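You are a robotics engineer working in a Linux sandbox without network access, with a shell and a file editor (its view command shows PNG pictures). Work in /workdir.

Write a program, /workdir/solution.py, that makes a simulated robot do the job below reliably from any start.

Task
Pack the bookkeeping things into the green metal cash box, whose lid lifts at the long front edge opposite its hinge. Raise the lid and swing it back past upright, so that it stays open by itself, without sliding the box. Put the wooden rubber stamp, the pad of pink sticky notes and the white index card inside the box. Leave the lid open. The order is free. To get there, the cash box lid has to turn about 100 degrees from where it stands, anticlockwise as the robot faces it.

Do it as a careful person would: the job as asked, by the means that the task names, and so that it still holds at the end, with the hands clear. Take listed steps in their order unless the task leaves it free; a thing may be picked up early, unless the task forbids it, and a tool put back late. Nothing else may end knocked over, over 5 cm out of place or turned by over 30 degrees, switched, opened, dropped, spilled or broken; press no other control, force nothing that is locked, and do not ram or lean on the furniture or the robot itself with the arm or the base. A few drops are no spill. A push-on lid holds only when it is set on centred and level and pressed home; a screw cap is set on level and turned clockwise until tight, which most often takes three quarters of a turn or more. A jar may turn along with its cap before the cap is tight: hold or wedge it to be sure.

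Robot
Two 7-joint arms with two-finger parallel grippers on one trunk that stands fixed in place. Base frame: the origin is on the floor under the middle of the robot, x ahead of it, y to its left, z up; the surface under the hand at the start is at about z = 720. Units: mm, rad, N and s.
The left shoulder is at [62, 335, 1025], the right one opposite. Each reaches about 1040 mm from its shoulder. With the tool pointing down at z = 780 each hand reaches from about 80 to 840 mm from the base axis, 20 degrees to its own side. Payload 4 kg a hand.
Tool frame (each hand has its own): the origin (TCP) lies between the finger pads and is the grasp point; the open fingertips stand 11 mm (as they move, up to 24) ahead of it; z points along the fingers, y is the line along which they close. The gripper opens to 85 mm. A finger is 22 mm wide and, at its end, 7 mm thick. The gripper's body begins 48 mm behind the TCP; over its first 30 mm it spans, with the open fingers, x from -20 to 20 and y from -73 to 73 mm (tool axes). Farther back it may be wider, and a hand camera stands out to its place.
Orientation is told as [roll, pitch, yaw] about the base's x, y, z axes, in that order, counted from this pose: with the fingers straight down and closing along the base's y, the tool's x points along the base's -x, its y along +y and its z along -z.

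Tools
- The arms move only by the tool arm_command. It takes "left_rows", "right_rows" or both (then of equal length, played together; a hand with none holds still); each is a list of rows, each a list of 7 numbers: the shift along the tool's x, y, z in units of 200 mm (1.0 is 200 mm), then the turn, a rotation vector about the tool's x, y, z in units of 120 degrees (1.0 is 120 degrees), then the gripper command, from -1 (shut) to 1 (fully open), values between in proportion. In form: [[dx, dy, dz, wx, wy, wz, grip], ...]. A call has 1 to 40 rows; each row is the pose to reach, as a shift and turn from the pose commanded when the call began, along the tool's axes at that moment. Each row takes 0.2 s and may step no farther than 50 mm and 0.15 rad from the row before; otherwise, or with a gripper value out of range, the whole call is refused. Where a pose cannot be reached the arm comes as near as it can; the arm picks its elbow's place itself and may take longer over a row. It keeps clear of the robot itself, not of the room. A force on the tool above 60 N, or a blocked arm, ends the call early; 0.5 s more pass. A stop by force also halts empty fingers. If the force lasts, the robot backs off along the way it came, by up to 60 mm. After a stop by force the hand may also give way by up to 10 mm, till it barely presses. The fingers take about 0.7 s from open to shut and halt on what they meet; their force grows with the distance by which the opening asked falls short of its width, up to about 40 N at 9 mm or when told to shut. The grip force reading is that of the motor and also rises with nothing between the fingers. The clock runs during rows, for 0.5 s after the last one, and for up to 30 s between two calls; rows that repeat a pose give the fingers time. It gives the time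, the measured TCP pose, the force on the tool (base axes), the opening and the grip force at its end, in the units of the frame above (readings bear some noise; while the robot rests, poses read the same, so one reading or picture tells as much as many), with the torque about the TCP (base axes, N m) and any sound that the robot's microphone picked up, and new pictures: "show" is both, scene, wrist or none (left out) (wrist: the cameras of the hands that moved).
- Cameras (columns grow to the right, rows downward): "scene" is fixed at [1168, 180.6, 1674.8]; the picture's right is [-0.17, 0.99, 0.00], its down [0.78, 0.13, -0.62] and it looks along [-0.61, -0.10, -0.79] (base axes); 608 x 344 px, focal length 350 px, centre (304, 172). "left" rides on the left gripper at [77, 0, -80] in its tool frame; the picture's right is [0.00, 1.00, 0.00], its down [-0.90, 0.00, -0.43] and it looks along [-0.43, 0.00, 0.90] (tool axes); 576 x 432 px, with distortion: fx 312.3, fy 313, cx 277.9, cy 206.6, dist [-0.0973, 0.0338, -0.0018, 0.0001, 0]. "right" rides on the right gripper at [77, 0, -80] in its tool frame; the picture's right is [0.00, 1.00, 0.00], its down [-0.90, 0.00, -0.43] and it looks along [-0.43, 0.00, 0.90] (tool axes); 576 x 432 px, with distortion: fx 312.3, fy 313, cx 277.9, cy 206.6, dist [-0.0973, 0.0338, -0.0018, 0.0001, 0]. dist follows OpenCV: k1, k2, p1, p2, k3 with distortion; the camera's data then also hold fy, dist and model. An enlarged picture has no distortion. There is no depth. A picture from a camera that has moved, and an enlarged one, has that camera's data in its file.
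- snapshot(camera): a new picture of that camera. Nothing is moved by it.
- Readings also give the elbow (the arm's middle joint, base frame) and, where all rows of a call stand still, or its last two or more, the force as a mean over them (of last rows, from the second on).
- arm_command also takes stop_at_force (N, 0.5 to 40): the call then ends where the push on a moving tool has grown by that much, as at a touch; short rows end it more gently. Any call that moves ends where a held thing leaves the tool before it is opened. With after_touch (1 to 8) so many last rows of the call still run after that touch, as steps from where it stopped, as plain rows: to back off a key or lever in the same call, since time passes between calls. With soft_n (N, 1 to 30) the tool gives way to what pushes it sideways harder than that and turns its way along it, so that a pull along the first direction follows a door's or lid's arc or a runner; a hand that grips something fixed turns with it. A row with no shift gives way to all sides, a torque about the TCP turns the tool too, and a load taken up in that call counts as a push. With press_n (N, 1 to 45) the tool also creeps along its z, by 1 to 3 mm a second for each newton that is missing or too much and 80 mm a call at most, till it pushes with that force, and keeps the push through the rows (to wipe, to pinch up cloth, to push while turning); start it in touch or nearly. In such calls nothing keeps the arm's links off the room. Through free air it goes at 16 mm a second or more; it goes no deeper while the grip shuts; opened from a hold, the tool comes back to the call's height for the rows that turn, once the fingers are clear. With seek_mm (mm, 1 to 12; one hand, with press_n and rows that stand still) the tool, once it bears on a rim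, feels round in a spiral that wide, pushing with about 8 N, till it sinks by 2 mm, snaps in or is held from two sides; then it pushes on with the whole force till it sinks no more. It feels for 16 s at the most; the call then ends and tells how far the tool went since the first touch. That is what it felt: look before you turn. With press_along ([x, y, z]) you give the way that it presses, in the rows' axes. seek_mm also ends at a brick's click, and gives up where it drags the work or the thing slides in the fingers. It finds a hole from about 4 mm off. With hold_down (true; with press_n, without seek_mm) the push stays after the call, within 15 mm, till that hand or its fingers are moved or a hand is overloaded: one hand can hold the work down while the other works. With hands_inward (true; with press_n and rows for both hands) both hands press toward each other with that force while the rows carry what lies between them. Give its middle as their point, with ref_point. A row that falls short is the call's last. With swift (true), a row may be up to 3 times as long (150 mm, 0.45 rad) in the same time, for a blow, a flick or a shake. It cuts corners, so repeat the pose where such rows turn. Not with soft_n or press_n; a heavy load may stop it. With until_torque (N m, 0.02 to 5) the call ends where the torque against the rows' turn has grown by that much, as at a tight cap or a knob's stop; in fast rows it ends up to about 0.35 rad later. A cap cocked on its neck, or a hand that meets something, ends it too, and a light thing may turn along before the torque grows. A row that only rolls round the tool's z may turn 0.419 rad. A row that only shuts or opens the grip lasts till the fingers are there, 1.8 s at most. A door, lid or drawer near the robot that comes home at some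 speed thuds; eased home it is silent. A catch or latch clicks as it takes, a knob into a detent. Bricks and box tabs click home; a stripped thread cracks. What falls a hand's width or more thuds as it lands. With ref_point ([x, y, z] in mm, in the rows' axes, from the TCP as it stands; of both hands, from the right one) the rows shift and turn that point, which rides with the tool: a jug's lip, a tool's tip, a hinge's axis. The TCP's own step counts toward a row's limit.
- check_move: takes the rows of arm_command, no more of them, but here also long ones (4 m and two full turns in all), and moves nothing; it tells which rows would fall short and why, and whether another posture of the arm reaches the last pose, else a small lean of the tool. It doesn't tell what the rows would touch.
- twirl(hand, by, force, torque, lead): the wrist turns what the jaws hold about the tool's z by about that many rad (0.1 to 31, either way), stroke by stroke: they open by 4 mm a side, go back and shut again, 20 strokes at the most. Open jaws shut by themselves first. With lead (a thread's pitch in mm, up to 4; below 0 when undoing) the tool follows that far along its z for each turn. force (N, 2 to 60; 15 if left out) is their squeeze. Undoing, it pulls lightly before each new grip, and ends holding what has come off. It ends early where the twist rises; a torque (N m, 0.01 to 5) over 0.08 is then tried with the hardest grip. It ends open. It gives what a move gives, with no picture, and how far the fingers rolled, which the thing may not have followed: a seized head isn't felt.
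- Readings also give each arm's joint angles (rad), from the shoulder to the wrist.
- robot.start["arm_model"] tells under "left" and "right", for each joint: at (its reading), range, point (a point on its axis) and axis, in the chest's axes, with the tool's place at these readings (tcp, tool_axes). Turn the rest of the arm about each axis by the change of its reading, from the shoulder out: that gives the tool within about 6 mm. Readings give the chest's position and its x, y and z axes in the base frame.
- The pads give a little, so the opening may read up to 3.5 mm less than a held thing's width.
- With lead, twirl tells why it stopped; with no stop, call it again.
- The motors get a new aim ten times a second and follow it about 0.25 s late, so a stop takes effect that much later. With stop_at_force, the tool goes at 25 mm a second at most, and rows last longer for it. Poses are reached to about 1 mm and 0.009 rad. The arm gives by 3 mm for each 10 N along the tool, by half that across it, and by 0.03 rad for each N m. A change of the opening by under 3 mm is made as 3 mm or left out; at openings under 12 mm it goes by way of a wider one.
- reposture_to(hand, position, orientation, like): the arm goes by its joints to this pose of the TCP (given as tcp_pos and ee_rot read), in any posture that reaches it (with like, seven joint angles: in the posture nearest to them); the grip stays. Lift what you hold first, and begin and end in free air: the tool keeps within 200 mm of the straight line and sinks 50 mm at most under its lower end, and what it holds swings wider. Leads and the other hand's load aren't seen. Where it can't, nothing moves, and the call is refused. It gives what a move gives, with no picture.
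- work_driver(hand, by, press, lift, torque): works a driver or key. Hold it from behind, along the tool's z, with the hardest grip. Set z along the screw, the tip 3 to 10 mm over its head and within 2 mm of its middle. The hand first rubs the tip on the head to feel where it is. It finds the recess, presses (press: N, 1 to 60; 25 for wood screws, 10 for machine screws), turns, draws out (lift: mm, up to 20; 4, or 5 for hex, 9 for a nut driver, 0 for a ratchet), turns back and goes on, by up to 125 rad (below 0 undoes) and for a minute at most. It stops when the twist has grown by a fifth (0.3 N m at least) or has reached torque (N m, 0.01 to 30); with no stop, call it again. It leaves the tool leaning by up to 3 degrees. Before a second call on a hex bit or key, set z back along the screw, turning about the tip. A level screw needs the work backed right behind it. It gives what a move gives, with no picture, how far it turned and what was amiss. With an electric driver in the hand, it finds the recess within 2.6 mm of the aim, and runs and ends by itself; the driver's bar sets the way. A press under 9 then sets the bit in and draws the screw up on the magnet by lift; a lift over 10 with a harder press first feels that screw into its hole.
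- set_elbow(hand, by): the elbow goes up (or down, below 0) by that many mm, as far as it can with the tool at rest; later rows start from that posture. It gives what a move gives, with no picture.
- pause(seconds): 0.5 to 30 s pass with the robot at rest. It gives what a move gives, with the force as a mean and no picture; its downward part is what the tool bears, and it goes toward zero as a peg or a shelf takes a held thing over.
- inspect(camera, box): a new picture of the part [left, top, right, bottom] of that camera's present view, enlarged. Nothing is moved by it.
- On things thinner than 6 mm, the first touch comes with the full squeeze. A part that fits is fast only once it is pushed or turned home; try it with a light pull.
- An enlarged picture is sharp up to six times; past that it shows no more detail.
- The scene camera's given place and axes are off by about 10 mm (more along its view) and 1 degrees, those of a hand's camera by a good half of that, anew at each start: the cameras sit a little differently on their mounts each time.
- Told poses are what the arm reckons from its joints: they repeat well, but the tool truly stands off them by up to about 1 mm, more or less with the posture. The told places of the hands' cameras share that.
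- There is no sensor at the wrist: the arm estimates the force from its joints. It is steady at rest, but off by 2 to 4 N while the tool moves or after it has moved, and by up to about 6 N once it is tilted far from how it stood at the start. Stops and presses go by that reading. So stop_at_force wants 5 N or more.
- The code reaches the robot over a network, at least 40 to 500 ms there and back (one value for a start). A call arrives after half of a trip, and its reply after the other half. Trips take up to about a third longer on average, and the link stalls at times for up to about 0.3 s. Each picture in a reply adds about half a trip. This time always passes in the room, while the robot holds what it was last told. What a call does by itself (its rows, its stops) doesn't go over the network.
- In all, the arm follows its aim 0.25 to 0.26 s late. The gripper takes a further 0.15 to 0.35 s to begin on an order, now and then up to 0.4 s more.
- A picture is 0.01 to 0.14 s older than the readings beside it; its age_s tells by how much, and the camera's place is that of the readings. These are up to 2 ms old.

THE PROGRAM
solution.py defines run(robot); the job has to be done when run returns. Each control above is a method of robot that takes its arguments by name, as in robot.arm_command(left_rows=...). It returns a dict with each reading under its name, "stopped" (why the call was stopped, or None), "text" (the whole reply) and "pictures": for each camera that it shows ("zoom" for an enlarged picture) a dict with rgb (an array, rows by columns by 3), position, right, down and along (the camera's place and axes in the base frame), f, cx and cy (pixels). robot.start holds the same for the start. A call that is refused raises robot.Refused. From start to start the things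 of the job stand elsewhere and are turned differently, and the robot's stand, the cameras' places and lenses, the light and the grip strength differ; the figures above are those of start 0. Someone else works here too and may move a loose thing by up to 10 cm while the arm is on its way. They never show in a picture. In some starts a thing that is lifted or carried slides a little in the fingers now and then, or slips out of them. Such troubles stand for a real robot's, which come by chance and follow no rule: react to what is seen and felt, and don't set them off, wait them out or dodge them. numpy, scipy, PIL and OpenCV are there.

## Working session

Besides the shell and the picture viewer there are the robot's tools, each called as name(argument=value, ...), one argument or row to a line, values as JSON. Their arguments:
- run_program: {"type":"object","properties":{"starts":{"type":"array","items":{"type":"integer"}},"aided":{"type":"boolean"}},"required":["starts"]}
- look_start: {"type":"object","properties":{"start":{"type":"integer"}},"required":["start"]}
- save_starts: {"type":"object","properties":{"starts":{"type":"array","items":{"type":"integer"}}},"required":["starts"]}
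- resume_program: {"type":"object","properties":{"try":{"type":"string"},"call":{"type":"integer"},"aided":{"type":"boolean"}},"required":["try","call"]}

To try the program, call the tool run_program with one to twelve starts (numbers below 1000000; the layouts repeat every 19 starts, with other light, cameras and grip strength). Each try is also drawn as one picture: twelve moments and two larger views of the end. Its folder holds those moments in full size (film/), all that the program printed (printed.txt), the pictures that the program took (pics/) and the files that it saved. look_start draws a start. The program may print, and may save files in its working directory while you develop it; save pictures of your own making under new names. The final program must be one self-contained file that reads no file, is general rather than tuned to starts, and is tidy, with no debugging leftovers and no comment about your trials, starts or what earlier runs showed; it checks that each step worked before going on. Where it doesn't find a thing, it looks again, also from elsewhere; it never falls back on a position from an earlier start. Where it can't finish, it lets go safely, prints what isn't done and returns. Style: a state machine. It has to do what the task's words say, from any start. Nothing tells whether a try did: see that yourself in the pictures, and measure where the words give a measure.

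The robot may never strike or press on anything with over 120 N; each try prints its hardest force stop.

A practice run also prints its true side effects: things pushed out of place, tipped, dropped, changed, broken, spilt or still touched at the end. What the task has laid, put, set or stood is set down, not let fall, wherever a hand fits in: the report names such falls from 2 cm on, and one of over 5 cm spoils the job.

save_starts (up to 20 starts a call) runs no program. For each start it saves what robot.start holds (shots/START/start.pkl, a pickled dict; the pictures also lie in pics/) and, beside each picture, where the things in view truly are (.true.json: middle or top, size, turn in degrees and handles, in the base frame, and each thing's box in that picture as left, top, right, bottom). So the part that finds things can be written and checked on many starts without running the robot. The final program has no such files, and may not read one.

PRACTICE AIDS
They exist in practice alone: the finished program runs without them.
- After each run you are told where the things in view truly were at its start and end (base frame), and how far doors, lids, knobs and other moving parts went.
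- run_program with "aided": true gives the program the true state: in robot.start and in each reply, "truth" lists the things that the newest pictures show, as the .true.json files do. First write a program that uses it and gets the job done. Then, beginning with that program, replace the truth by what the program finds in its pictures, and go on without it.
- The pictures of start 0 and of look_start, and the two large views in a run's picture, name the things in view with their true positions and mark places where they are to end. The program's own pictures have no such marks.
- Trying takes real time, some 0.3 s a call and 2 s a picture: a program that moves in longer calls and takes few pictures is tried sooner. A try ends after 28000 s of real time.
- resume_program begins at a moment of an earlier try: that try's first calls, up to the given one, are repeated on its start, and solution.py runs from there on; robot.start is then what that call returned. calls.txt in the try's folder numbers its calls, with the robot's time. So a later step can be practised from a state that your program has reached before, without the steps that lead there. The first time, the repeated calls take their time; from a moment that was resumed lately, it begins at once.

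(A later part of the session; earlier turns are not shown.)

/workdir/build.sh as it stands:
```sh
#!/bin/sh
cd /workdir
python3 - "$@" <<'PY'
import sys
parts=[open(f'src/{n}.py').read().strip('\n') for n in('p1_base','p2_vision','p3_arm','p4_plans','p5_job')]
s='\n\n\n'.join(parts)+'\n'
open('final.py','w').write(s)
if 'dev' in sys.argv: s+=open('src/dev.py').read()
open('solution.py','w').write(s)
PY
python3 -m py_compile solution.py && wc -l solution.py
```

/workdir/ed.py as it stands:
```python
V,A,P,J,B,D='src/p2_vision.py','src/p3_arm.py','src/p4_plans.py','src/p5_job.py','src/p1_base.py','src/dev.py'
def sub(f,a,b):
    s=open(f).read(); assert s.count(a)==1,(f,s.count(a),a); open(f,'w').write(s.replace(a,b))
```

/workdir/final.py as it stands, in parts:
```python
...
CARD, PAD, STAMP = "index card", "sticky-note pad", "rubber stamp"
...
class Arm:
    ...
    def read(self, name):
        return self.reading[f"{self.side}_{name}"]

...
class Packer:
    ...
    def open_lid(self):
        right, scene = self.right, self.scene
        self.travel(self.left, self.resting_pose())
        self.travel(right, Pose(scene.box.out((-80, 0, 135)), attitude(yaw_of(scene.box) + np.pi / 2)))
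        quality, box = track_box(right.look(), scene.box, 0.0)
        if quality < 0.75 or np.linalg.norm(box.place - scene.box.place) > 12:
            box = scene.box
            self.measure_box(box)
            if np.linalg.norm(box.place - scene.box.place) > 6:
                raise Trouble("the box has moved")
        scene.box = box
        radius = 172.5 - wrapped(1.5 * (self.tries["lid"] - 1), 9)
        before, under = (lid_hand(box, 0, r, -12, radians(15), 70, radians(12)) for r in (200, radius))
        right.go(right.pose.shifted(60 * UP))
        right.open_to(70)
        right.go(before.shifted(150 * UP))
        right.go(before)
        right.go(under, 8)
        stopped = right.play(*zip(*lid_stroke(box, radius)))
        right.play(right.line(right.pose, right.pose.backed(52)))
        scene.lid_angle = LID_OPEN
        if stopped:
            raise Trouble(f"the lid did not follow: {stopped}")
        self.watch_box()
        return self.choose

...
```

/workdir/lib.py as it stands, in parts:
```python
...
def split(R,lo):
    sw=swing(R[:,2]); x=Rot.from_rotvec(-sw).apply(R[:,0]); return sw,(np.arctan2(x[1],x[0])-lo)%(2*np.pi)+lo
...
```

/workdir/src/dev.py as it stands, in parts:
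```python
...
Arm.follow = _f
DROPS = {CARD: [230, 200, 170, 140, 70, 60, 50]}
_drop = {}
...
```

```bash
cd /workdir; awk '/STATE open_lid/{n++} n>=1' runs/053_start144/log.txt | head -42 | sed -e "s/('rubber sta.*('cash box'/('cash box'/" | cut -c1-260; grep -l "'lid': [2-9]" runs/0[345]*/log.txt
```

```text
STATE open_lid sticky-note pad | box [ 521.9 -190.7  720.    44.6] 0.0 edge [583.4 294.  720.  134.7] {'sticky': array([416.5,  23.4, 720. ,  16.2]), 'index ': array([648.2, 228.6, 720. ,  26.3]), 'rubber': array([679. ,  50.2, 720. ,  91.3])}
  #52 arm_ l n=11 t 85.9 [502.5, 264.4, 1003.2] F [2.0, 1.6, 1.6] w 85.2 0.1 q [0.43, 0.37, 0.41, 1.56, -0.16, 1.24, 1.58]  
  #53 arm_ l n=1 t 87.8 [502.7, 264.5, 1005.0] F [1.8, 1.1, 1.3] w 85.2 0.0 q [0.44, 0.38, 0.42, 1.55, -0.15, 1.25, 1.57]  
  #55 arm_ r n=14 t 92.0 [464.6, -247.4, 854.8] F [0.9, -0.9, 1.0] w 85.2 0.0 q [-0.37, 0.67, -0.86, 1.88, 0.65, 0.9, 1.54]  
  #56 snap right [('cash box l', [518.0, -189.0, 796.0], -0.0, None), ('cash box', [520.0, -187.0, 746.0], -45.0, 0)]
      track_box  (0.94, array([ 519. , -188.7,  720. ,   44.8]), 0.0)
  #57 arm_ r n=2 t 94.2 [465.0, -247.8, 915.4] F [-0.4, 0.3, 0.4] w 85.2 0.1 q [-0.44, 0.58, -0.95, 1.8, 0.55, 1.04, 1.63]  
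  #58 arm_ r n=3 t 96.1 [464.4, -247.1, 914.8] F [-1.4, -0.7, -1.3] w 69.9 0.1 q [-0.43, 0.58, -0.95, 1.8, 0.55, 1.04, 1.63]  
  #59 arm_ r n=12 t 99.4 [435.4, -277.1, 950.5] F [-1.4, -0.8, 0.0] w 70.5 0.1 q [-1.57, 1.52, -1.48, 2.35, 0.66, 0.26, 2.48]  
  #60 arm_ r n=4 t 101.2 [435.0, -277.5, 800.2] F [-2.3, -1.4, 2.2] w 70.5 0.1 q [-1.6, 1.84, -1.15, 2.24, 0.91, 0.28, 2.71]  
  #61 arm_ r n=4 t 102.9 [455.0, -257.8, 799.8] F [-2.1, -1.4, 0.5] w 70.5 0.1 q [-1.48, 1.8, -1.13, 2.23, 0.92, 0.18, 2.66]  
  #62 arm_ r n=1 t 104.0 [454.6, -257.5, 799.9] F [-2.0, -0.7, 2.1] w 70.5 0.0 q [-1.49, 1.82, -1.13, 2.23, 0.93, 0.17, 2.67]  
  #63 arm_ r n=40 t 113.0 [618.6, -91.8, 939.7] F [-1.8, -0.7, 0.9] w 62.8 0.0 q [0.08, 0.87, -0.74, 1.06, 0.55, 1.35, 1.63]  ['heard: click']
  #64 arm_ r n=4 t 114.7 [623.1, -84.0, 935.3] F [-0.1, 0.6, 2.2] w 80.0 0.0 q [0.1, 0.89, -0.74, 1.03, 0.56, 1.35, 1.63]  
  #65 arm_ r n=2 t 116.0 [621.3, -86.3, 987.4] F [2.0, 0.2, -0.3] w 80.0 0.1 q [0.11, 0.85, -0.75, 0.93, 0.53, 1.48, 1.67]  
  #67 arm_ r n=17 t 120.8 [469.4, -464.4, 969.8] F [-0.8, -2.2, 0.4] w 84.8 0.0 q [-1.37, 1.2, -1.07, 1.42, -0.19, 1.42, 1.94]  
  #68 snap right [('cash box l', [518.0, -189.0, 796.0], -0.0, None), ('cash box', [520.0, -187.0, 746.0], -45.0, 0)]
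      track_box  (0.86, array([ 513.1, -187.8,  720. ,   44.3]), 0.0)
STATE open_lid sticky-note pad | box [ 519.  -188.7  720.    44.8] 0.0 edge [583.4 294.  720.  134.7] {'sticky': array([416.5,  23.4, 720. ,  16.2]), 'index ': array([648.2, 228.6, 720. ,  26.3]), 'rubber': array([679. ,  50.2, 720. ,  91.3])}
  #70 arm_ r n=14 t 125.9 [463.1, -244.9, 855.5] F [-0.8, -1.1, 1.5] w 84.8 0.1 q [-0.31, 0.62, -0.76, 1.89, 0.56, 0.85, 1.61]  
  #71 snap right [('cash box l', [518.0, -189.0, 796.0], -0.0, None), ('cash box', [520.0, -187.0, 746.0], -45.0, 0)]
      track_box  (0.94, array([ 519. , -188.8,  720. ,   44.8]), 0.0)
  #72 arm_ r n=2 t 128.0 [462.8, -244.9, 915.7] F [1.6, -0.3, -0.8] w 84.8 0.1 q [-0.37, 0.53, -0.84, 1.81, 0.46, 1.0, 1.7]  
  #73 arm_ r n=3 t 130.0 [463.0, -245.0, 915.5] F [1.6, 0.0, -0.5] w 69.9 0.1 q [-0.37, 0.53, -0.84, 1.81, 0.46, 1.0, 1.7]  
  #74 arm_ r n=12 t 133.3 [435.4, -277.0, 950.6] F [-3.1, -1.8, 1.6] w 69.9 0.0 q [-1.56, 1.48, -1.45, 2.35, 0.49, 0.24, 2.66]  
  #75 arm_ r n=4 t 135.0 [434.6, -278.5, 799.4] F [-1.5, -1.4, 1.6] w 69.9 0.1 q [-1.6, 1.84, -1.14, 2.24, 0.89, 0.28, 2.73]  
  #76 arm_ r n=1 t 136.1 [434.7, -276.6, 801.1] F [-0.8, -2.8, 0.7] w 69.9 0.0 q [-1.59, 1.83, -1.14, 2.24, 0.89, 0.27, 2.72]  
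  #77 arm_ r n=4 t 137.8 [456.1, -257.5, 799.6] F [-0.8, -0.5, 0.5] w 69.9 0.1 q [-1.48, 1.8, -1.12, 2.23, 0.9, 0.16, 2.68]  
  #78 arm_ r n=40 t 146.8 [618.6, -91.9, 939.8] F [0.3, 0.8, -1.1] w 62.8 0.1 q [0.07, 0.87, -0.76, 1.05, 0.56, 1.35, 1.63]  
  #79 arm_ r n=4 t 148.6 [623.2, -84.2, 935.8] F [-0.5, -1.0, 1.3] w 80.3 0.1 q [0.09, 0.89, -0.75, 1.03, 0.56, 1.35, 1.63]  
  #80 arm_ r n=2 t 149.9 [621.7, -86.3, 987.5] F [-0.7, -1.0, -0.4] w 80.3 0.1 q [0.11, 0.85, -0.76, 0.93, 0.54, 1.47, 1.66]  
  #82 arm_ r n=17 t 154.7 [469.1, -464.8, 970.2] F [-0.9, -1.2, 1.1] w 85.2 0.1 q [-1.38, 1.2, -1.07, 1.43, -0.2, 1.42, 1.94]  
  #83 snap right [('cash box l', [612.0, -95.0, 854.0], 105.0, None), ('cash box', [520.0, -187.0, 746.0], -45.0, 0)]
      track_box  (0.89, array([ 513.5, -186.3,  720. ,   44.8]), 105.0)
STATE locate sticky-note pad | box [ 519.  -188.8  720.    44.8] 105.0 edge [583.4 294.  720.  134.7] {'sticky': array([416.5,  23.4, 720. ,  16.2]), 'index ': array([648.2, 228.6, 720. ,  26.3]), 'rubber': array([679. ,  50.2, 720. ,  91.3])}
  #85 arm_ l n=10 t 159.1 [375.7, 58.6, 839.0] F [-1.6, 1.1, 1.3] w 85.2 0.1 q [0.66, 0.41, -0.05, 2.33, -0.79, -0.02, 0.81]  
  #86 snap left [('cash box l', [612.0, -95.0, 854.0], 105.0, None), ('cash box', [520.0, -187.0, 746.0], -45.0, 0)]
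      see_solid sticky-note pad [(0.97, array([414.6,  23.8, 720. ,  16.2]), 1.0)]
STATE grasp sticky-note pad | box [ 519.  -188.8  720.    44.8] 105.0 edge [583.4 294.  720.  134.7] {'index ': array([648.2, 228.6, 720. ,  26.3]), 'rubber': array([679. ,  50.2, 720. ,  91.3]), 'sticky': array([414.6,  23.8, 720. ,  16.2])}
  #88 arm_ l n=6 t 162.8 [415.0, 24.2, 827.8] F [0.3, -0.6, 1.8] w 85.2 0.0 q [0.96, 0.66, 0.39, 1.75, -0.34, 0.81, 0.88]  
  #89 snap left [('cash box l', [612.0, -95.0, 854.0], 105.0, None), ('cash box', [520.0, -187.0, 746.0], -45.0, 0)]
      see_solid sticky-note pad [(0.99, array([415. ,  23.6, 720. ,  16. ]), 1.0)]
runs/038_start1075/log.txt
runs/041_start89/log.txt
runs/053_start144/log.txt
```

```bash
cd /workdir; cat > t45.py <<'E'
import glob,re,numpy as np
B=np.array([(519.8,-187.4),(484.4,-222.7),(519.8,-258.1),(555.1,-152.0),(555.1,-222.7),(590.5,-187.4)])
E=[]
for f in sorted(glob.glob('runs/0[345]*/log.txt')):
    L=open(f).read().split('\n')
    for i,l in enumerate(L):
        if l.startswith('STATE open_lid'):
            for m in L[i:i+12]:
                if 'track_box' in m:
                    v=np.array([float(x) for x in re.findall(r'-?\d+\.?\d*',m.split('array')[1])[:2]])
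                    d=v-B[np.linalg.norm(B-v,axis=1).argmin()]
                    if np.linalg.norm(d)<15: E.append((d.sum()/2**.5,f))
                    break
            break
e=np.array([x[0] for x in E]); print(len(e),e.mean(),e.std(),np.percentile(e,[0,1,5,50,95,99,100]).round(1))
print([(round(a,1),f[5:-8]) for a,f in sorted(E)[:10]]); print([(round(a,1),f[5:-8]) for a,f in sorted(E)[-6:]])
print([(round(a,1),f[5:-8]) for a,f in E if '1075' in f or 'start89/' in f])
E
python3 t45.py; grep -h -A12 "STATE open_lid" runs/041_start89/log.txt | grep "arm_ r\|track_box" | cut -c1-200 | head -20
```

```text
188 0.3505444255669667 0.7357811664162578 [-1.9 -1.5 -0.8  0.3  1.5  1.8  2.3]
[(np.float64(-1.9), '032_start58'), (np.float64(-1.6), '043_start95'), (np.float64(-1.5), '053_start144'), (np.float64(-1.3), '040_start70'), (np.float64(-1.3), '052_start144'), (np.float64(-1.2), '050_start144'), (np.float64(-1.1), '053_start176'), (np.float64(-0.9), '044_start106'), (np.float64(-0.8), '043_start101'), (np.float64(-0.8), '048_start30160')]
[(np.float64(1.6), '051_start152'), (np.float64(1.6), '038_start1098'), (np.float64(1.6), '042_start90'), (np.float64(1.8), '053_start177'), (np.float64(1.8), '045_start124'), (np.float64(2.3), '050_start149')]
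[(np.float64(0.0), '038_start1075'), (np.float64(-0.4), '039_start1075'), (np.float64(0.4), '041_start89'), (np.float64(0.3), '042_start89')]
  #51 arm_ r n=14 t 63.4 [463.6, -245.7, 854.4] F [-0.7, -0.8, -0.4] w 85.3 0.0 q [-0.17, 0.56, -0.54, 1.89, 0.4, 0.79, 1.76]  
      track_box  (0.95, array([ 519.4, -186.5,  720. ,   44.8]), 0.0)
  #53 arm_ r n=2 t 64.6 [463.6, -245.3, 915.2] F [0.6, -0.8, 0.0] w 85.3 0.0 q [-0.22, 0.46, -0.6, 1.81, 0.32, 0.96, 1.84]  
  #54 arm_ r n=3 t 66.2 [463.7, -245.4, 914.9] F [1.2, -0.6, 0.1] w 69.8 0.1 q [-0.22, 0.47, -0.6, 1.81, 0.32, 0.96, 1.84]  
  #55 arm_ r n=12 t 69.2 [435.4, -275.3, 950.4] F [-0.1, 0.4, 1.2] w 70.6 0.1 q [-1.56, 1.47, -1.44, 2.36, 0.45, 0.21, 2.7]  
  #56 arm_ r n=4 t 70.7 [434.9, -274.1, 799.9] F [-0.7, 0.7, 1.9] w 70.6 0.0 q [-1.58, 1.83, -1.14, 2.24, 0.89, 0.26, 2.72]  
  #57 arm_ r n=4 t 72.0 [456.0, -256.4, 799.6] F [-0.4, 0.0, 2.1] w 70.6 0.0 q [-1.48, 1.8, -1.12, 2.24, 0.91, 0.15, 2.68]  
  #58 arm_ r n=40 t 80.6 [617.1, -88.1, 941.3] F [-1.0, -0.1, 0.6] w 63.4 0.0 q [0.09, 0.86, -0.74, 1.06, 0.54, 1.35, 1.63]  
  #59 arm_ r n=4 t 81.9 [624.7, -83.1, 934.8] F [0.7, -0.2, 0.1] w 79.9 0.0 q [0.1, 0.89, -0.73, 1.03, 0.55, 1.34, 1.63]  
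  #60 arm_ r n=2 t 82.9 [622.7, -85.0, 987.6] F [0.8, 0.0, -0.5] w 79.9 0.1 q [0.11, 0.84, -0.74, 0.93, 0.52, 1.47, 1.67]  
  #442 arm_ r n=14 t 543.3 [513.1, -282.9, 855.7] F [0.9, -0.9, 0.6] w 85.0 0.0 q [-0.38, 0.71, -0.76, 1.74, 0.59, 0.94, 1.73]  
      track_box  (0.93, array([ 560.5, -230.6,  720. ,   44. ]), 0.0)
  #444 arm_ r n=2 t 544.6 [512.0, -283.2, 914.8] F [1.8, -0.1, -1.8] w 85.0 0.0 q [-0.42, 0.62, -0.83, 1.66, 0.51, 1.08, 1.8]  
  #445 arm_ r n=3 t 546.1 [512.2, -283.0, 914.8] F [1.8, 0.1, -1.6] w 69.8 0.1 q [-0.42, 0.62, -0.83, 1.66, 0.51, 1.08, 1.8]  
  #446 arm_ r n=12 t 549.2 [475.5, -318.6, 951.1] F [0.2, 0.4, 2.2] w 69.8 0.1 q [-1.56, 1.52, -1.49, 2.18, 0.44, 0.39, 2.72]  
  #447 arm_ r n=4 t 550.5 [475.6, -317.2, 799.1] F [0.1, 0.5, 2.2] w 69.8 0.1 q [-1.59, 1.88, -1.26, 2.08, 0.79, 0.44, 2.78]  
  #448 arm_ r n=4 t 551.9 [496.1, -297.2, 800.4] F [-0.2, 1.1, 2.6] w 69.8 0.1 q [-1.49, 1.86, -1.25, 2.08, 0.81, 0.35, 2.74]  
  #449 arm_ r n=40 t 560.5 [660.4, -134.4, 939.4] F [0.4, -0.2, 0.1] w 63.4 0.1 q [0.02, 0.94, -0.78, 0.92, 0.61, 1.42, 1.72]  
  #450 arm_ r n=4 t 561.8 [666.9, -128.0, 934.9] F [0.4, -0.6, 0.9] w 79.9 0.1 q [0.04, 0.96, -0.78, 0.88, 0.61, 1.43, 1.72]  
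  #451 arm_ r n=2 t 562.8 [665.3, -129.2, 987.4] F [0.9, 1.0, -0.1] w 79.9 0.1 q [0.06, 0.92, -0.78, 0.77, 0.59, 1.56, 1.76]  
```

```bash
cd /workdir; python3 - <<'E'
from ed import *
sub(D,"DROPS = {CARD: [230, 200, 170, 140, 70, 60, 50]}","DROPS = {}")
sub(J,"radius = 172.5 -","radius = 171.8 -")
E
./build.sh dev
```

```text
1864 solution.py
```

run_program(
  starts=[178,179,180,181,182,183,184,185,186,187,188,189],
  aided=true,
)

```text
start 178: the program ran to its end; ended at 276 s after 164 calls; force stops 0; side effects: none; picture: runs/054_start178/film.png
truly, at the start (base frame, mm): cash box lid middle [483.0, -224.0, 796.0], turned to -0.0 degrees (shut 0.0, open 105.0); rubber stamp middle [705.0, 115.0, 759.0], turned 29.0 degrees; sticky notes middle [468.0, 82.0, 725.0], turned -115.0 degrees; index card middle [610.0, 253.0, 721.0], turned -110.0 degrees
truly, at the end (base frame, mm): cash box lid middle [576.0, -131.0, 854.0], turned to 105.0 degrees (shut 0.0, open 105.0); rubber stamp middle [406.0, -200.0, 763.0], turned -47.0 degrees; cash box top [484.0, -223.0, 724.0], turned -45.0 degrees; sticky notes middle [484.0, -193.0, 729.0], turned 134.0 degrees; index card middle [513.0, -256.0, 732.0], turned -114.0 degrees; cash box middle [484.0, -223.0, 746.0], turned -45.0 degrees
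truly, parts that move: cash box lid turns from 0 (shut) to 105 (open) degrees: -0 at the start, -0 to 105 on the way, 105 at the end
The lid is open and all three things are in the box.

start 179: the program ran to its end; ended at 282 s after 154 calls; force stops 0; side effects: none; picture: runs/054_start179/film.png
truly, at the start (base frame, mm): cash box lid middle [518.0, -189.0, 796.0], turned to -0.0 degrees (shut 0.0, open 105.0); rubber stamp middle [658.0, 146.0, 759.0], turned -120.0 degrees; sticky notes middle [561.0, 194.0, 725.0], turned 113.0 degrees; index card middle [763.0, 353.0, 721.0], turned -150.0 degrees; cash box middle [520.0, -187.0, 746.0], turned -45.0 degrees
truly, at the end (base frame, mm): cash box lid middle [612.0, -95.0, 854.0], turned to 105.0 degrees (shut 0.0, open 105.0); rubber stamp middle [442.0, -136.0, 763.0], turned -136.0 degrees; cash box top [520.0, -187.0, 724.0], turned -45.0 degrees; sticky notes middle [519.0, -158.0, 729.0], turned -46.0 degrees; index card middle [562.0, -234.0, 725.0], turned -136.0 degrees; cash box middle [520.0, -187.0, 746.0], turned -45.0 degrees
truly, parts that move: cash box lid turns from 0 (shut) to 105 (open) degrees: -0 at the start, -0 to 105 on the way, 105 at the end
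The lid is open and all three things are in the box.

start 180: the program ran to its end; ended at 225 s after 146 calls; force stops 0; side effects: none; picture: runs/054_start180/film.png
truly, at the start (base frame, mm): cash box lid middle [518.0, -189.0, 796.0], turned to -0.0 degrees (shut 0.0, open 105.0); rubber stamp middle [647.0, 61.0, 759.0], turned 34.0 degrees; sticky notes middle [348.0, 1.0, 725.0], turned -117.0 degrees; index card middle [728.0, 334.0, 721.0], turned -111.0 degrees; cash box middle [520.0, -187.0, 746.0], turned -45.0 degrees
truly, at the end (base frame, mm): cash box lid middle [612.0, -96.0, 854.0], turned to 105.0 degrees (shut 0.0, open 105.0); rubber stamp middle [439.0, -151.0, 763.0], turned 45.0 degrees; cash box top [520.0, -187.0, 724.0], turned -45.0 degrees; sticky notes middle [520.0, -159.0, 729.0], turned -135.0 degrees; index card middle [564.0, -235.0, 725.0], turned -135.0 degrees; cash box middle [520.0, -187.0, 746.0], turned -45.0 degrees
truly, parts that move: cash box lid turns from 0 (shut) to 105 (open) degrees: -0 at the start, -0 to 105 on the way, 105 at the end
The lid is open and all three things are in the box.

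start 181: the program ran to its end; ended at 386 s after 209 calls; force stops 0; side effects: none; picture: runs/054_start181/film.png
truly, at the start (base frame, mm): cash box lid middle [518.0, -189.0, 796.0], turned to -0.0 degrees (shut 0.0, open 105.0); rubber stamp middle [630.0, 12.0, 759.0], turned 143.0 degrees; sticky notes middle [637.0, 169.0, 725.0], turned 61.0 degrees; index card middle [704.0, 329.0, 721.0], turned 38.0 degrees
truly, at the end (base frame, mm): cash box lid middle [612.0, -96.0, 854.0], turned to 105.0 degrees (shut 0.0, open 105.0); rubber stamp middle [434.0, -171.0, 763.0], turned 135.0 degrees; cash box top [520.0, -187.0, 724.0], turned -45.0 degrees; sticky notes middle [519.0, -156.0, 729.0], turned -135.0 degrees; index card middle [559.0, -233.0, 725.0], turned 46.0 degrees; cash box middle [520.0, -187.0, 746.0], turned -45.0 degrees
truly, parts that move: cash box lid turns from 0 (shut) to 105 (open) degrees: -0 at the start, -0 to 105 on the way, 105 at the end
grasp: the sticky-note pad is not where it was
The lid is open and all three things are in the box.

start 182: the program ran to its end; ended at 419 s after 237 calls; force stops 0; side effects: none; picture: runs/054_start182/film.png
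truly, at the start (base frame, mm): cash box lid middle [518.0, -189.0, 796.0], turned to -0.0 degrees (shut 0.0, open 105.0); rubber stamp middle [564.0, -46.0, 759.0], turned 78.0 degrees; sticky notes middle [414.0, 23.0, 725.0], turned 106.0 degrees; index card middle [647.0, 228.0, 721.0], turned -153.0 degrees; cash box middle [520.0, -187.0, 746.0], turned -45.0 degrees
truly, at the end (base frame, mm): cash box lid middle [612.0, -96.0, 854.0], turned to 105.0 degrees (shut 0.0, open 105.0); rubber stamp middle [443.0, -166.0, 763.0], turned 137.0 degrees; cash box top [520.0, -187.0, 724.0], turned -45.0 degrees; sticky notes middle [521.0, -158.0, 729.0], turned -45.0 degrees; index card middle [564.0, -237.0, 725.0], turned -133.0 degrees; cash box middle [520.0, -187.0, 746.0], turned -45.0 degrees
truly, parts that move: cash box lid turns from 0 (shut) to 105 (open) degrees: -0 at the start, -0 to 105 on the way, 105 at the end
grasp: the sticky-note pad is not where it was
The lid is open and all three things are in the box.

start 183: the program ran to its end; ended at 294 s after 178 calls; force stops 0; side effects: none; picture: runs/054_start183/film.png
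truly, at the start (base frame, mm): cash box lid middle [483.0, -224.0, 796.0], turned to -0.0 degrees (shut 0.0, open 105.0); rubber stamp middle [575.0, -5.0, 759.0], turned 18.0 degrees; sticky notes middle [453.0, 34.0, 725.0], turned 91.0 degrees; index card middle [718.0, 226.0, 721.0], turned 97.0 degrees; cash box middle [484.0, -223.0, 746.0], turned -45.0 degrees
truly, at the end (base frame, mm): cash box lid middle [576.0, -131.0, 854.0], turned to 105.0 degrees (shut 0.0, open 105.0); rubber stamp middle [404.0, -207.0, 763.0], turned -44.0 degrees; cash box top [484.0, -223.0, 724.0], turned -45.0 degrees; sticky notes middle [486.0, -196.0, 729.0], turned 135.0 degrees; index card middle [507.0, -254.0, 733.0], turned 139.0 degrees; cash box middle [484.0, -223.0, 746.0], turned -45.0 degrees
truly, parts that move: cash box lid turns from 0 (shut) to 105 (open) degrees: -0 at the start, -0 to 105 on the way, 105 at the end
The lid is open and all three things are in the box.

start 184: the program ran to its end; ended at 540 s after 304 calls; force stops 0; side effects: none; picture: runs/054_start184/film.png
truly, at the start (base frame, mm): cash box lid middle [518.0, -189.0, 796.0], turned to -0.0 degrees (shut 0.0, open 105.0); rubber stamp middle [597.0, 167.0, 759.0], turned 125.0 degrees; sticky notes middle [535.0, 82.0, 725.0], turned -60.0 degrees; index card middle [725.0, 401.0, 721.0], turned 47.0 degrees; cash box middle [520.0, -187.0, 746.0], turned -45.0 degrees
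truly, at the end (base frame, mm): cash box lid middle [612.0, -96.0, 854.0], turned to 105.0 degrees (shut 0.0, open 105.0); rubber stamp middle [440.0, -135.0, 763.0], turned 40.0 degrees; cash box top [520.0, -187.0, 724.0], turned -45.0 degrees; sticky notes middle [491.0, -187.0, 729.0], turned 135.0 degrees; index card middle [570.0, -239.0, 725.0], turned 45.0 degrees; cash box middle [520.0, -187.0, 746.0], turned -45.0 degrees
truly, parts that move: cash box lid turns from 0 (shut) to 105 (open) degrees: -0 at the start, -0 to 105 on the way, 105 at the end
grasp: the fingers did not close on the sticky-note pad
lay_card: the index card has slipped out
The lid is open and all three things are in the box.

start 185: the program ran to its end; ended at 333 s after 194 calls; force stops 0; side effects: none; picture: runs/054_start185/film.png
truly, at the start (base frame, mm): cash box lid middle [483.0, -224.0, 796.0], turned to -0.0 degrees (shut 0.0, open 105.0); rubber stamp middle [557.0, 201.0, 759.0], turned -130.0 degrees; sticky notes middle [578.0, -4.0, 725.0], turned -18.0 degrees; index card middle [726.0, 355.0, 721.0], turned -172.0 degrees; cash box middle [484.0, -223.0, 746.0], turned -45.0 degrees
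truly, at the end (base frame, mm): cash box lid middle [576.0, -131.0, 854.0], turned to 105.0 degrees (shut 0.0, open 105.0); rubber stamp middle [399.0, -208.0, 763.0], turned -46.0 degrees; cash box top [484.0, -223.0, 724.0], turned -45.0 degrees; sticky notes middle [484.0, -193.0, 729.0], turned -135.0 degrees; index card middle [519.0, -267.0, 729.0], turned -143.0 degrees; cash box middle [484.0, -223.0, 746.0], turned -45.0 degrees
truly, parts that move: cash box lid turns from 0 (shut) to 105 (open) degrees: -0 at the start, -0 to 105 on the way, 105 at the end
lay_card: it found no way there; nothing moved
The lid is open and all three things are in the box.

start 186: the program ran to its end; ended at 273 s after 157 calls; force stops 0; side effects: none; picture: runs/054_start186/film.png
truly, at the start (base frame, mm): cash box lid middle [553.0, -154.0, 796.0], turned to -0.0 degrees (shut 0.0, open 105.0); rubber stamp middle [457.0, 37.0, 759.0], turned -104.0 degrees; sticky notes middle [565.0, 220.0, 725.0], turned -93.0 degrees; index card middle [776.0, 235.0, 721.0], turned -17.0 degrees; cash box middle [555.0, -152.0, 746.0], turned -45.0 degrees
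truly, at the end (base frame, mm): cash box lid middle [647.0, -60.0, 854.0], turned to 105.0 degrees (shut 0.0, open 105.0); rubber stamp middle [477.0, -115.0, 763.0], turned -136.0 degrees; cash box top [555.0, -152.0, 724.0], turned -45.0 degrees; sticky notes middle [554.0, -124.0, 729.0], turned 135.0 degrees; index card middle [584.0, -177.0, 732.0], turned -46.0 degrees; cash box middle [555.0, -152.0, 746.0], turned -45.0 degrees
truly, parts that move: cash box lid turns from 0 (shut) to 105 (open) degrees: -0 at the start, -0 to 105 on the way, 105 at the end
The lid is open and all three things are in the box.

start 187: the program ran to its end; ended at 282 s after 177 calls; force stops 0; side effects: none; picture: runs/054_start187/film.png
truly, at the start (base frame, mm): cash box lid middle [483.0, -224.0, 796.0], turned to -0.0 degrees (shut 0.0, open 105.0); rubber stamp middle [535.0, -47.0, 759.0], turned -173.0 degrees; sticky notes middle [577.0, 71.0, 725.0], turned 58.0 degrees; index card middle [728.0, 315.0, 721.0], turned -82.0 degrees
truly, at the end (base frame, mm): cash box lid middle [576.0, -131.0, 854.0], turned to 105.0 degrees (shut 0.0, open 105.0); rubber stamp middle [400.0, -207.0, 763.0], turned 135.0 degrees; cash box top [484.0, -223.0, 724.0], turned -45.0 degrees; sticky notes middle [484.0, -193.0, 729.0], turned -45.0 degrees; index card middle [506.0, -256.0, 732.0], turned -43.0 degrees; cash box middle [484.0, -223.0, 746.0], turned -45.0 degrees
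truly, parts that move: cash box lid turns from 0 (shut) to 105 (open) degrees: -0 at the start, -0 to 105 on the way, 105 at the end
The lid is open and all three things are in the box.

start 188: the program ran to its end; ended at 471 s after 322 calls; force stops 0; side effects: none; picture: runs/054_start188/film.png
truly, at the start (base frame, mm): cash box lid middle [589.0, -189.0, 796.0], turned to -0.0 degrees (shut 0.0, open 105.0); rubber stamp middle [687.0, 30.0, 759.0], turned -134.0 degrees; sticky notes middle [527.0, 44.0, 725.0], turned -130.0 degrees; index card middle [750.0, 277.0, 721.0], turned 9.0 degrees
truly, at the end (base frame, mm): cash box lid middle [682.0, -96.0, 854.0], turned to 105.0 degrees (shut 0.0, open 105.0); rubber stamp middle [632.0, -227.0, 742.0], turned -134.0 degrees; cash box top [590.0, -187.0, 724.0], turned -45.0 degrees; sticky notes middle [583.0, -151.0, 729.0], turned 45.0 degrees; index card middle [625.0, -232.0, 725.0], turned 39.0 degrees; cash box middle [590.0, -187.0, 746.0], turned -45.0 degrees
truly, parts that move: cash box lid turns from 0 (shut) to 105 (open) degrees: -0 at the start, -0 to 105 on the way, 105 at the end
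pinch_card: the fingers missed the card
set_down: stopped in row 8 (left hand): the held thing left the tool; the commanded pose is now the measured one
The lid is open and all three things are in the box.

start 189: the program ran to its end; ended at 477 s after 277 calls; force stops 0; side effects: none; picture: runs/054_start189/film.png
truly, at the start (base frame, mm): cash box lid middle [518.0, -189.0, 796.0], turned to -0.0 degrees (shut 0.0, open 105.0); rubber stamp middle [607.0, 30.0, 759.0], turned -99.0 degrees; sticky notes middle [448.0, 37.0, 725.0], turned -44.0 degrees; index card middle [745.0, 218.0, 721.0], turned -28.0 degrees
truly, at the end (base frame, mm): cash box lid middle [612.0, -95.0, 854.0], turned to 105.0 degrees (shut 0.0, open 105.0); rubber stamp middle [434.0, -175.0, 763.0], turned -44.0 degrees; cash box top [520.0, -187.0, 724.0], turned -45.0 degrees; sticky notes middle [519.0, -159.0, 729.0], turned 46.0 degrees; index card middle [549.0, -215.0, 732.0], turned -46.0 degrees; cash box middle [520.0, -187.0, 746.0], turned -45.0 degrees
truly, parts that move: cash box lid turns from 0 (shut) to 105 (open) degrees: -0 at the start, -0 to 105 on the way, 105 at the end
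set_down: the sticky-note pad has slipped out
set_down: stopped in row 8 (left hand): the held thing left the tool; the commanded pose is now the measured one
set_down: stopped in row 6 (left hand): the held thing left the tool; the commanded pose is now the measured one
The lid is open and all three things are in the box.
```

```bash
cd /workdir; grep -B14 -A14 "TROUBLE grasp the fingers" runs/054_start184/log.txt | sed -e "s/('cash box l[^)]*), //" -e "s/, ('cash box'.*//" | cut -c1-220; echo; grep -B20 -A22 "TROUBLE pinch_card" runs/054_start188/log.txt | sed -e "s/('cash box l[^)]*), //" -e "s/, ('cash box'.*//" | cut -c1-220; grep -B2 -A4 REFUSED runs/054_start185/log.txt | cut -c1-200;  grep -c REFUSED runs/0[45]*/log.txt | grep -v ":0"
```

```text
  #30 snap left [('rubber sta', [597.0, 167.0, 759.0], 125.0, 0), ('sticky not', [535.0, 82.0, 725.0], -60.0, 0), ('index card', [725.0, 401.0, 721.0], 47.0, 0)
      see_solid sticky-note pad [(0.96, array([535.5,  79.9, 720. ,  30.5]), 1.0)]
STATE grasp sticky-note pad | box [ 520.5 -188.4  720.    44.8] 0.0 edge [708.7 414.  720.  137.1] {'rubber': array([593.4, 165. , 720. , 123.5]), 'index ': array([723.2, 400.5, 720. ,  47.3]), 'sticky': array([535.5,  7
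  #32 arm_ l n=6 t 43.4 [534.5, 78.6, 827.1] F [0.3, -0.4, -0.8] w 85.2 0.0 q [0.28, 0.8, -0.36, 1.47, 0.31, 0.94, 0.32]  
  #33 arm_ l n=1 t 44.4 [536.3, 80.9, 825.4] F [0.2, -0.6, -0.7] w 85.2 0.1 q [0.28, 0.8, -0.35, 1.46, 0.31, 0.94, 0.32]  
  #34 snap left [('rubber sta', [597.0, 167.0, 759.0], 125.0, 0), ('sticky not', [535.0, 82.0, 725.0], -60.0, 0), ('index card', [725.0, 401.0, 721.0], 47.0, 0)
      see_solid sticky-note pad [(0.97, array([534.6,  80.5, 720. ,  30.8]), 1.0)]
  #36 arm_ l n=2 t 46.5 [534.2, 79.6, 782.0] F [0.2, -0.1, 0.6] w 85.2 0.1 q [0.3, 0.86, -0.33, 1.5, 0.34, 0.84, 0.29]  
  #37 snap left [('rubber sta', [597.0, 167.0, 759.0], 125.0, 0), ('sticky not', [535.0, 82.0, 725.0], -60.0, 0), ('index card', [725.0, 401.0, 721.0], 47.0, 0)
      see_solid sticky-note pad [(0.99, array([534.9,  81. , 720. ,  30.8]), 1.0)]
  #38 arm_ l n=3 t 48.5 [534.3, 79.6, 782.4] F [0.0, -0.1, 0.5] w 85.2 0.0 q [0.3, 0.86, -0.33, 1.5, 0.34, 0.84, 0.29]  
  #39 arm_ l n=1 t 49.4 [535.2, 81.0, 766.8] F [-0.6, 0.1, -0.6] w 85.2 0.0 q [0.3, 0.89, -0.32, 1.5, 0.34, 0.81, 0.29]  
  #40 arm_ l n=8 stop_at t 51.8 [535.1, 81.6, 736.4] F [0.8, -0.2, -0.3] w 85.2 0.1 q [0.31, 0.94, -0.3, 1.52, 0.36, 0.74, 0.28]  
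  #41 arm_ l n=3 t 54.0 [536.8, 79.6, 744.7] F [0.0, -0.4, -0.3] w 0.0 15.8 q [0.3, 0.92, -0.3, 1.51, 0.35, 0.76, 0.28] stopped in row 1 (left hand): the held thing left the tool; the commanded pose is now the measured o
TROUBLE grasp the fingers did not close on the sticky-note pad
STATE recover sticky-note pad | box [ 520.5 -188.4  720.    44.8] 0.0 edge [708.7 414.  720.  137.1] {'rubber': array([593.4, 165. , 720. , 123.5]), 'index ': array([723.2, 400.5, 720. ,  47.3]), 'sticky': array([534.9, 
  #42 paus l n=0 t 55.7 [536.8, 79.7, 745.0] F [0.0, -0.5, -0.3] w 0.0 15.9 q [0.3, 0.92, -0.3, 1.51, 0.35, 0.76, 0.28]  
  #43 arm_ l n=3 t 57.7 [536.8, 79.7, 745.0] F [0.1, -0.5, -0.3] w 16.0 0.2 q [0.3, 0.92, -0.3, 1.51, 0.35, 0.76, 0.28]  
  #44 arm_ l n=5 t 59.5 [537.2, 80.1, 835.4] F [-0.3, -1.5, -0.2] w 16.0 0.1 q [0.28, 0.78, -0.35, 1.46, 0.3, 0.95, 0.32]  
  #46 arm_ l n=12 t 63.0 [498.3, 264.9, 1004.2] F [1.7, -1.3, -0.8] w 85.2 0.1 q [-0.25, 0.42, -0.58, 1.54, 0.24, 1.25, 1.21]  
  #47 snap right [('rubber sta', [597.0, 167.0, 759.0], 125.0, 0), ('sticky not', [567.0, 37.0, 725.0], -59.0, 0), ('index card', [725.0, 401.0, 721.0], 47.0, 0)
      track_box  (0.99, array([ 519.2, -186.7,  720. ,   44.3]), 0.0)
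STATE open_lid sticky-note pad | box [ 520.5 -188.4  720.    44.8] 0.0 edge [708.7 414.  720.  137.1] {'rubber': array([593.4, 165. , 720. , 123.5]), 'index ': array([723.2, 400.5, 720. ,  47.3]), 'sticky': array([534.9,
  #49 arm_ r n=14 t 68.3 [463.8, -245.1, 854.9] F [-1.3, 1.0, -0.5] w 85.2 0.0 q [-0.18, 0.56, -0.55, 1.89, 0.4, 0.8, 1.76]  
  #50 snap right [('rubber sta', [597.0, 167.0, 759.0], 125.0, 0), ('sticky not', [567.0, 37.0, 725.0], -59.0, 0), ('index card', [725.0, 401.0, 721.0], 47.0, 0)
      track_box  (0.96, array([ 519.5, -187.4,  720. ,   45. ]), 0.0)
  #51 arm_ r n=2 t 70.8 [463.9, -244.3, 914.8] F [-0.9, 0.1, -1.5] w 85.2 0.0 q [-0.23, 0.47, -0.61, 1.8, 0.32, 0.97, 1.83]  
  #52 arm_ r n=3 t 72.8 [463.9, -244.3, 914.7] F [-0.7, 0.2, -1.3] w 70.4 0.1 q [-0.23, 0.47, -0.61, 1.8, 0.32, 0.97, 1.83]  
  #53 arm_ r n=12 t 76.0 [436.6, -276.9, 950.5] F [-1.2, 2.6, 1.8] w 70.4 0.1 q [-1.56, 1.48, -1.44, 2.34, 0.46, 0.24, 2.69]  

  #175 arm_ l n=13 stop_at t 228.9 [723.5, 306.7, 747.7] F [-0.8, 0.7, 2.0] w 16.3 0.1 q [0.09, 1.05, 0.11, 1.14, -0.12, 0.83, 0.06] stopped in row 9 (left hand): the force on the tool changed by as much as was asked; th
  #176 arm_ l n=3 press_n t 230.1 [723.1, 307.2, 747.4] F [1.5, -2.6, 10.3] w 16.8 1.0 q [0.08, 1.04, 0.1, 1.16, -0.13, 0.79, 0.08]  
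  #177 arm_ l n=6 t 232.0 [719.4, 311.1, 788.4] F [-0.1, -0.1, -0.5] w 16.3 0.0 q [0.08, 0.98, 0.11, 1.15, -0.12, 0.88, 0.08]  
  #179 arm_ l n=6 t 233.8 [645.8, 323.9, 838.3] F [0.4, 0.1, 0.7] w 85.1 0.0 q [0.04, 0.65, 0.05, 1.78, -0.14, 0.29, 0.13]  
  #180 snap left [('rubber sta', [772.0, 83.0, 759.0], -136.0, 0), ('sticky not', [583.0, -151.0, 729.0], 45.0, 0), ('index card', [701.0, 321.0, 721.0], 10.0, 0)
      see_sheet index card [(1.0, array([701.3, 321.6, 720. ,   9.8]), 1.0), (0.64, array([722.5, 350.6, 720. , 100.1]), 1.0)]
      see_table_edge  [690.5 332.4 720.  135. ]
STATE pinch_card index card | box [ 590.1 -186.7  720.    45.2] 105.0 edge [690.5 332.4 720.  135. ] {'rubber': array([ 771.6,   83.3,  720. , -136.1]), 'sticky': array([ 582.6, -151.3,  724. ,   45.2]), 'index ': array(
  #182 arm_ l n=14 t 237.9 [501.7, 266.7, 1005.1] F [0.0, 0.7, -0.7] w 85.1 0.0 q [-0.1, 0.39, -0.35, 1.54, 0.13, 1.24, 1.32]  
  #183 arm_ l n=1 t 238.7 [500.4, 264.6, 1004.7] F [0.6, 1.2, 0.0] w 85.1 0.0 q [-0.09, 0.39, -0.34, 1.53, 0.13, 1.25, 1.3]  
  #184 repo l n=0 t 247.8 [600.8, 430.0, 1000.5] F [1.1, 3.4, 0.8] w 85.1 0.1 q [-0.68, 0.89, 0.15, 1.84, 1.52, -1.67, 1.16]  
  #186 arm_ l n=3 t 253.5 [601.0, 429.8, 1000.6] F [1.1, 3.4, 1.1] w 29.7 0.0 q [-0.68, 0.89, 0.15, 1.84, 1.52, -1.67, 1.16]  
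  #187 arm_ l n=5 t 255.1 [627.1, 427.0, 841.8] F [-0.8, 3.4, 2.1] w 29.7 0.1 q [-0.65, 1.38, 0.13, 1.21, 1.71, -1.81, 1.04]  
  #188 arm_ l n=3 t 256.3 [627.7, 427.3, 721.9] F [-1.4, 4.3, 0.0] w 29.7 0.1 q [-0.66, 1.65, 0.12, 0.97, 1.7, -1.78, 1.08]  
  #189 arm_ l n=1 t 257.1 [626.5, 427.1, 721.8] F [-1.2, 4.2, 0.0] w 29.7 0.0 q [-0.66, 1.63, 0.13, 0.99, 1.7, -1.77, 1.08]  
  #190 arm_ l n=20 stop_at t 261.6 [660.1, 354.8, 722.2] F [-0.1, 3.6, 1.0] w 29.7 0.0 q [-0.55, 1.62, 0.07, 1.06, 1.63, -1.68, 1.12]  
  #191 arm_ l n=3 t 263.4 [660.1, 354.8, 722.2] F [0.0, 3.9, 0.8] w 0.0 18.2 q [-0.55, 1.62, 0.07, 1.06, 1.63, -1.68, 1.12]  
  #192 arm_ l n=3 t 265.1 [660.2, 354.8, 722.2] F [-0.1, 3.7, 0.7] w 29.9 0.1 q [-0.55, 1.62, 0.07, 1.06, 1.63, -1.68, 1.12]  
  #193 arm_ l n=4 t 266.5 [626.5, 427.8, 721.9] F [0.4, 3.4, 0.6] w 29.9 0.0 q [-0.66, 1.65, 0.12, 0.97, 1.7, -1.78, 1.07]  
  #194 arm_ l n=7 t 268.4 [627.5, 427.0, 842.2] F [-0.5, 2.7, 1.4] w 29.9 0.0 q [-0.65, 1.37, 0.12, 1.22, 1.72, -1.8, 1.05]  
TROUBLE pinch_card the fingers missed the card
STATE recover index card | box [ 590.1 -186.7  720.    45.2] 105.0 edge [690.5 332.4 720.  135. ] {'rubber': array([ 771.6,   83.3,  720. , -136.1]), 'sticky': array([ 582.6, -151.3,  724. ,   45.2]), 'index ': array([70
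  #195 paus l n=0 t 269.9 [627.5, 427.2, 841.9] F [-0.6, 2.7, 1.4] w 29.9 0.0 q [-0.65, 1.37, 0.12, 1.22, 1.72, -1.8, 1.04]  
  #196 arm_ l n=3 t 271.1 [627.5, 427.2, 842.0] F [-0.7, 2.8, 1.3] w 29.9 0.1 q [-0.65, 1.37, 0.12, 1.22, 1.72, -1.8, 1.04]  
  #197 arm_ l n=5 t 272.7 [627.8, 427.1, 932.2] F [-0.9, 3.4, 0.1] w 29.9 0.1 q [-0.68, 1.18, 0.07, 1.32, 1.75, -1.78, 0.95]  
  #199 arm_ l n=9 t 275.1 [600.5, 265.4, 1005.0] F [-0.2, 3.5, 1.0] w 85.1 0.0 q [-0.5, 0.89, -0.03, 1.8, 1.63, -1.57, 1.12]  
  #200 repo l n=0 t 284.8 [501.7, 265.2, 1005.4] F [-0.2, 0.1, 1.1] w 85.1 0.1 q [0.29, 0.36, 0.21, 1.55, -0.08, 1.24, 1.51]  
  #201 snap right [('rubber sta', [772.0, 83.0, 759.0], -136.0, 0), ('sticky not', [583.0, -151.0, 729.0], 45.0, 0), ('index card', [761.0, 314.0, 721.0], 12.0, 0)
      track_box  (0.96, array([ 590.5, -186.5,  720. ,   45. ]), 105.0)
STATE locate index card | box [ 590.1 -186.7  720.    45.2] 105.0 edge [690.5 332.4 720.  135. ] {'rubber': array([ 771.6,   83.3,  720. , -136.1]), 'sticky': array([ 582.6, -151.3,  724. ,   45.2]), 'index ': array([701
  #203 arm_ l n=14 t 288.6 [647.5, 323.2, 838.4] F [0.8, 0.9, 1.6] w 85.1 0.1 q [0.23, 0.67, 0.34, 1.78, -0.64, 0.36, 0.58]  
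  #204 snap left [('rubber sta', [772.0, 83.0, 759.0], -136.0, 0), ('sticky not', [583.0, -151.0, 729.0], 45.0, 0), ('index card', [761.0, 314.0, 721.0], 12.0, 0)
      see_sheet index card [(0.99, array([760.8, 314.1, 720. ,  11.7]), 1.0)]
  #206 arm_ l n=3 t 290.8 [708.4, 316.2, 838.6] F [1.2, 1.2, 0.0] w 85.1 0.2 q [0.26, 0.78, 0.41, 1.56, -0.62, 0.5, 0.5]  
  #207 snap left [('rubber sta', [772.0, 83.0, 759.0], -136.0, 0), ('sticky not', [583.0, -151.0, 729.0], 45.0, 0), ('index card', [761.0, 314.0, 721.0], 12.0, 0)
      see_sheet index card [(1.0, array([761. , 314. , 720. ,  11.7]), 1.0)]
      see_table_edge  [716.8 358.2 720.  135. ]
STATE slide_card index card | box [ 590.1 -186.7  720.    45.2] 105.0 edge [716.8 358.2 720.  135. ] {'rubber': array([ 771.6,   83.3,  720. , -136.1]), 'sticky': array([ 582.6, -151.3,  724. ,   45.2]), 'index ': array(
  #209 arm_ l n=3 t 293.0 [780.9, 300.5, 799.1] F [0.2, 0.6, 0.1] w 85.1 0.0 q [0.17, 1.14, 0.42, 0.78, -0.42, 1.14, 0.18]  
  #210 snap left [('rubber sta', [772.0, 83.0, 759.0], -136.0, 0), ('sticky not', [583.0, -151.0, 729.0], 45.0, 0), ('index card', [761.0, 314.0, 721.0], 12.0, 0)
      see_sheet index card [(1.0, array([760.9, 313.8, 720. ,  11.7]), 1.0)]
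  #211 arm_ l n=3 t 295.5 [781.1, 300.0, 799.6] F [0.0, 0.7, 0.2] w 16.3 0.1 q [0.18, 1.13, 0.42, 0.79, -0.42, 1.13, 0.18]  
  #212 arm_ l n=2 t 296.4 [780.5, 301.1, 755.7] F [0.1, 1.6, 0.3] w 16.3 0.1 q [0.17, 1.19, 0.4, 0.8, -0.43, 1.06, 0.18]  
  #153 arm_ l n=4 t 263.3 [444.1, -249.6, 878.4] F [-0.7, -1.7, -0.4] w 70.7 0.1 q [1.59, 0.87, 0.68, 1.58, 0.16, 0.24, 1.0]  
  #155 arm_ l n=27 t 270.1 [600.9, 265.4, 1004.1] F [-1.4, -2.4, 0.9] w 85.1 0.1 q [-0.8, 0.42, -0.95, 2.0, 0.13, 0.17, 2.31]  
  #156 reposture_to REFUSED it found no way there; nothing moved
STATE recover index card | box [ 485.  -221.8  720.    44.8] 105.0 edge [683.7 393.8 720.  135.2] {'rubber': array([557.4, 200.3, 720. ,  51. ]), 'sticky': array([ 483.3, -195.4,  724. ,   44.8]), 'in
  #157 paus l n=0 t 272.3 [600.9, 265.4, 1004.2] F [-1.5, -2.3, 0.9] w 85.1 0.1 q [-0.8, 0.42, -0.95, 2.0, 0.13, 0.17, 2.31]  
  #158 repo l n=0 t 276.5 [501.0, 265.4, 1004.8] F [0.8, -1.5, 0.2] w 85.1 0.0 q [0.3, 0.36, 0.22, 1.56, -0.09, 1.23, 1.51]  
  #159 snap right [('cash box l', [576.0, -131.0, 854.0], 105.0, None), ('rubber sta', [557.0, 201.0, 759.0], -130.0, 0), ('sticky not', [484.0, -193.0, 729.0], -135.0, 0), ('index card', [519.0, -267
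runs/051_start157/log.txt:1
runs/052_start141/log.txt:1
runs/054_start185/log.txt:1
```

```bash
cd /workdir && ./build.sh && wc -l solution.py final.py && cmp solution.py final.py; awk 'length>120' final.py | head; grep -n -i -E "truth|HOOKS|FAULTS|DROPS|open\(|pickle|imwrite|debug" solution.py | head -20
```

```text
1729 solution.py
  1729 solution.py
  1729 final.py
  3458 total
```

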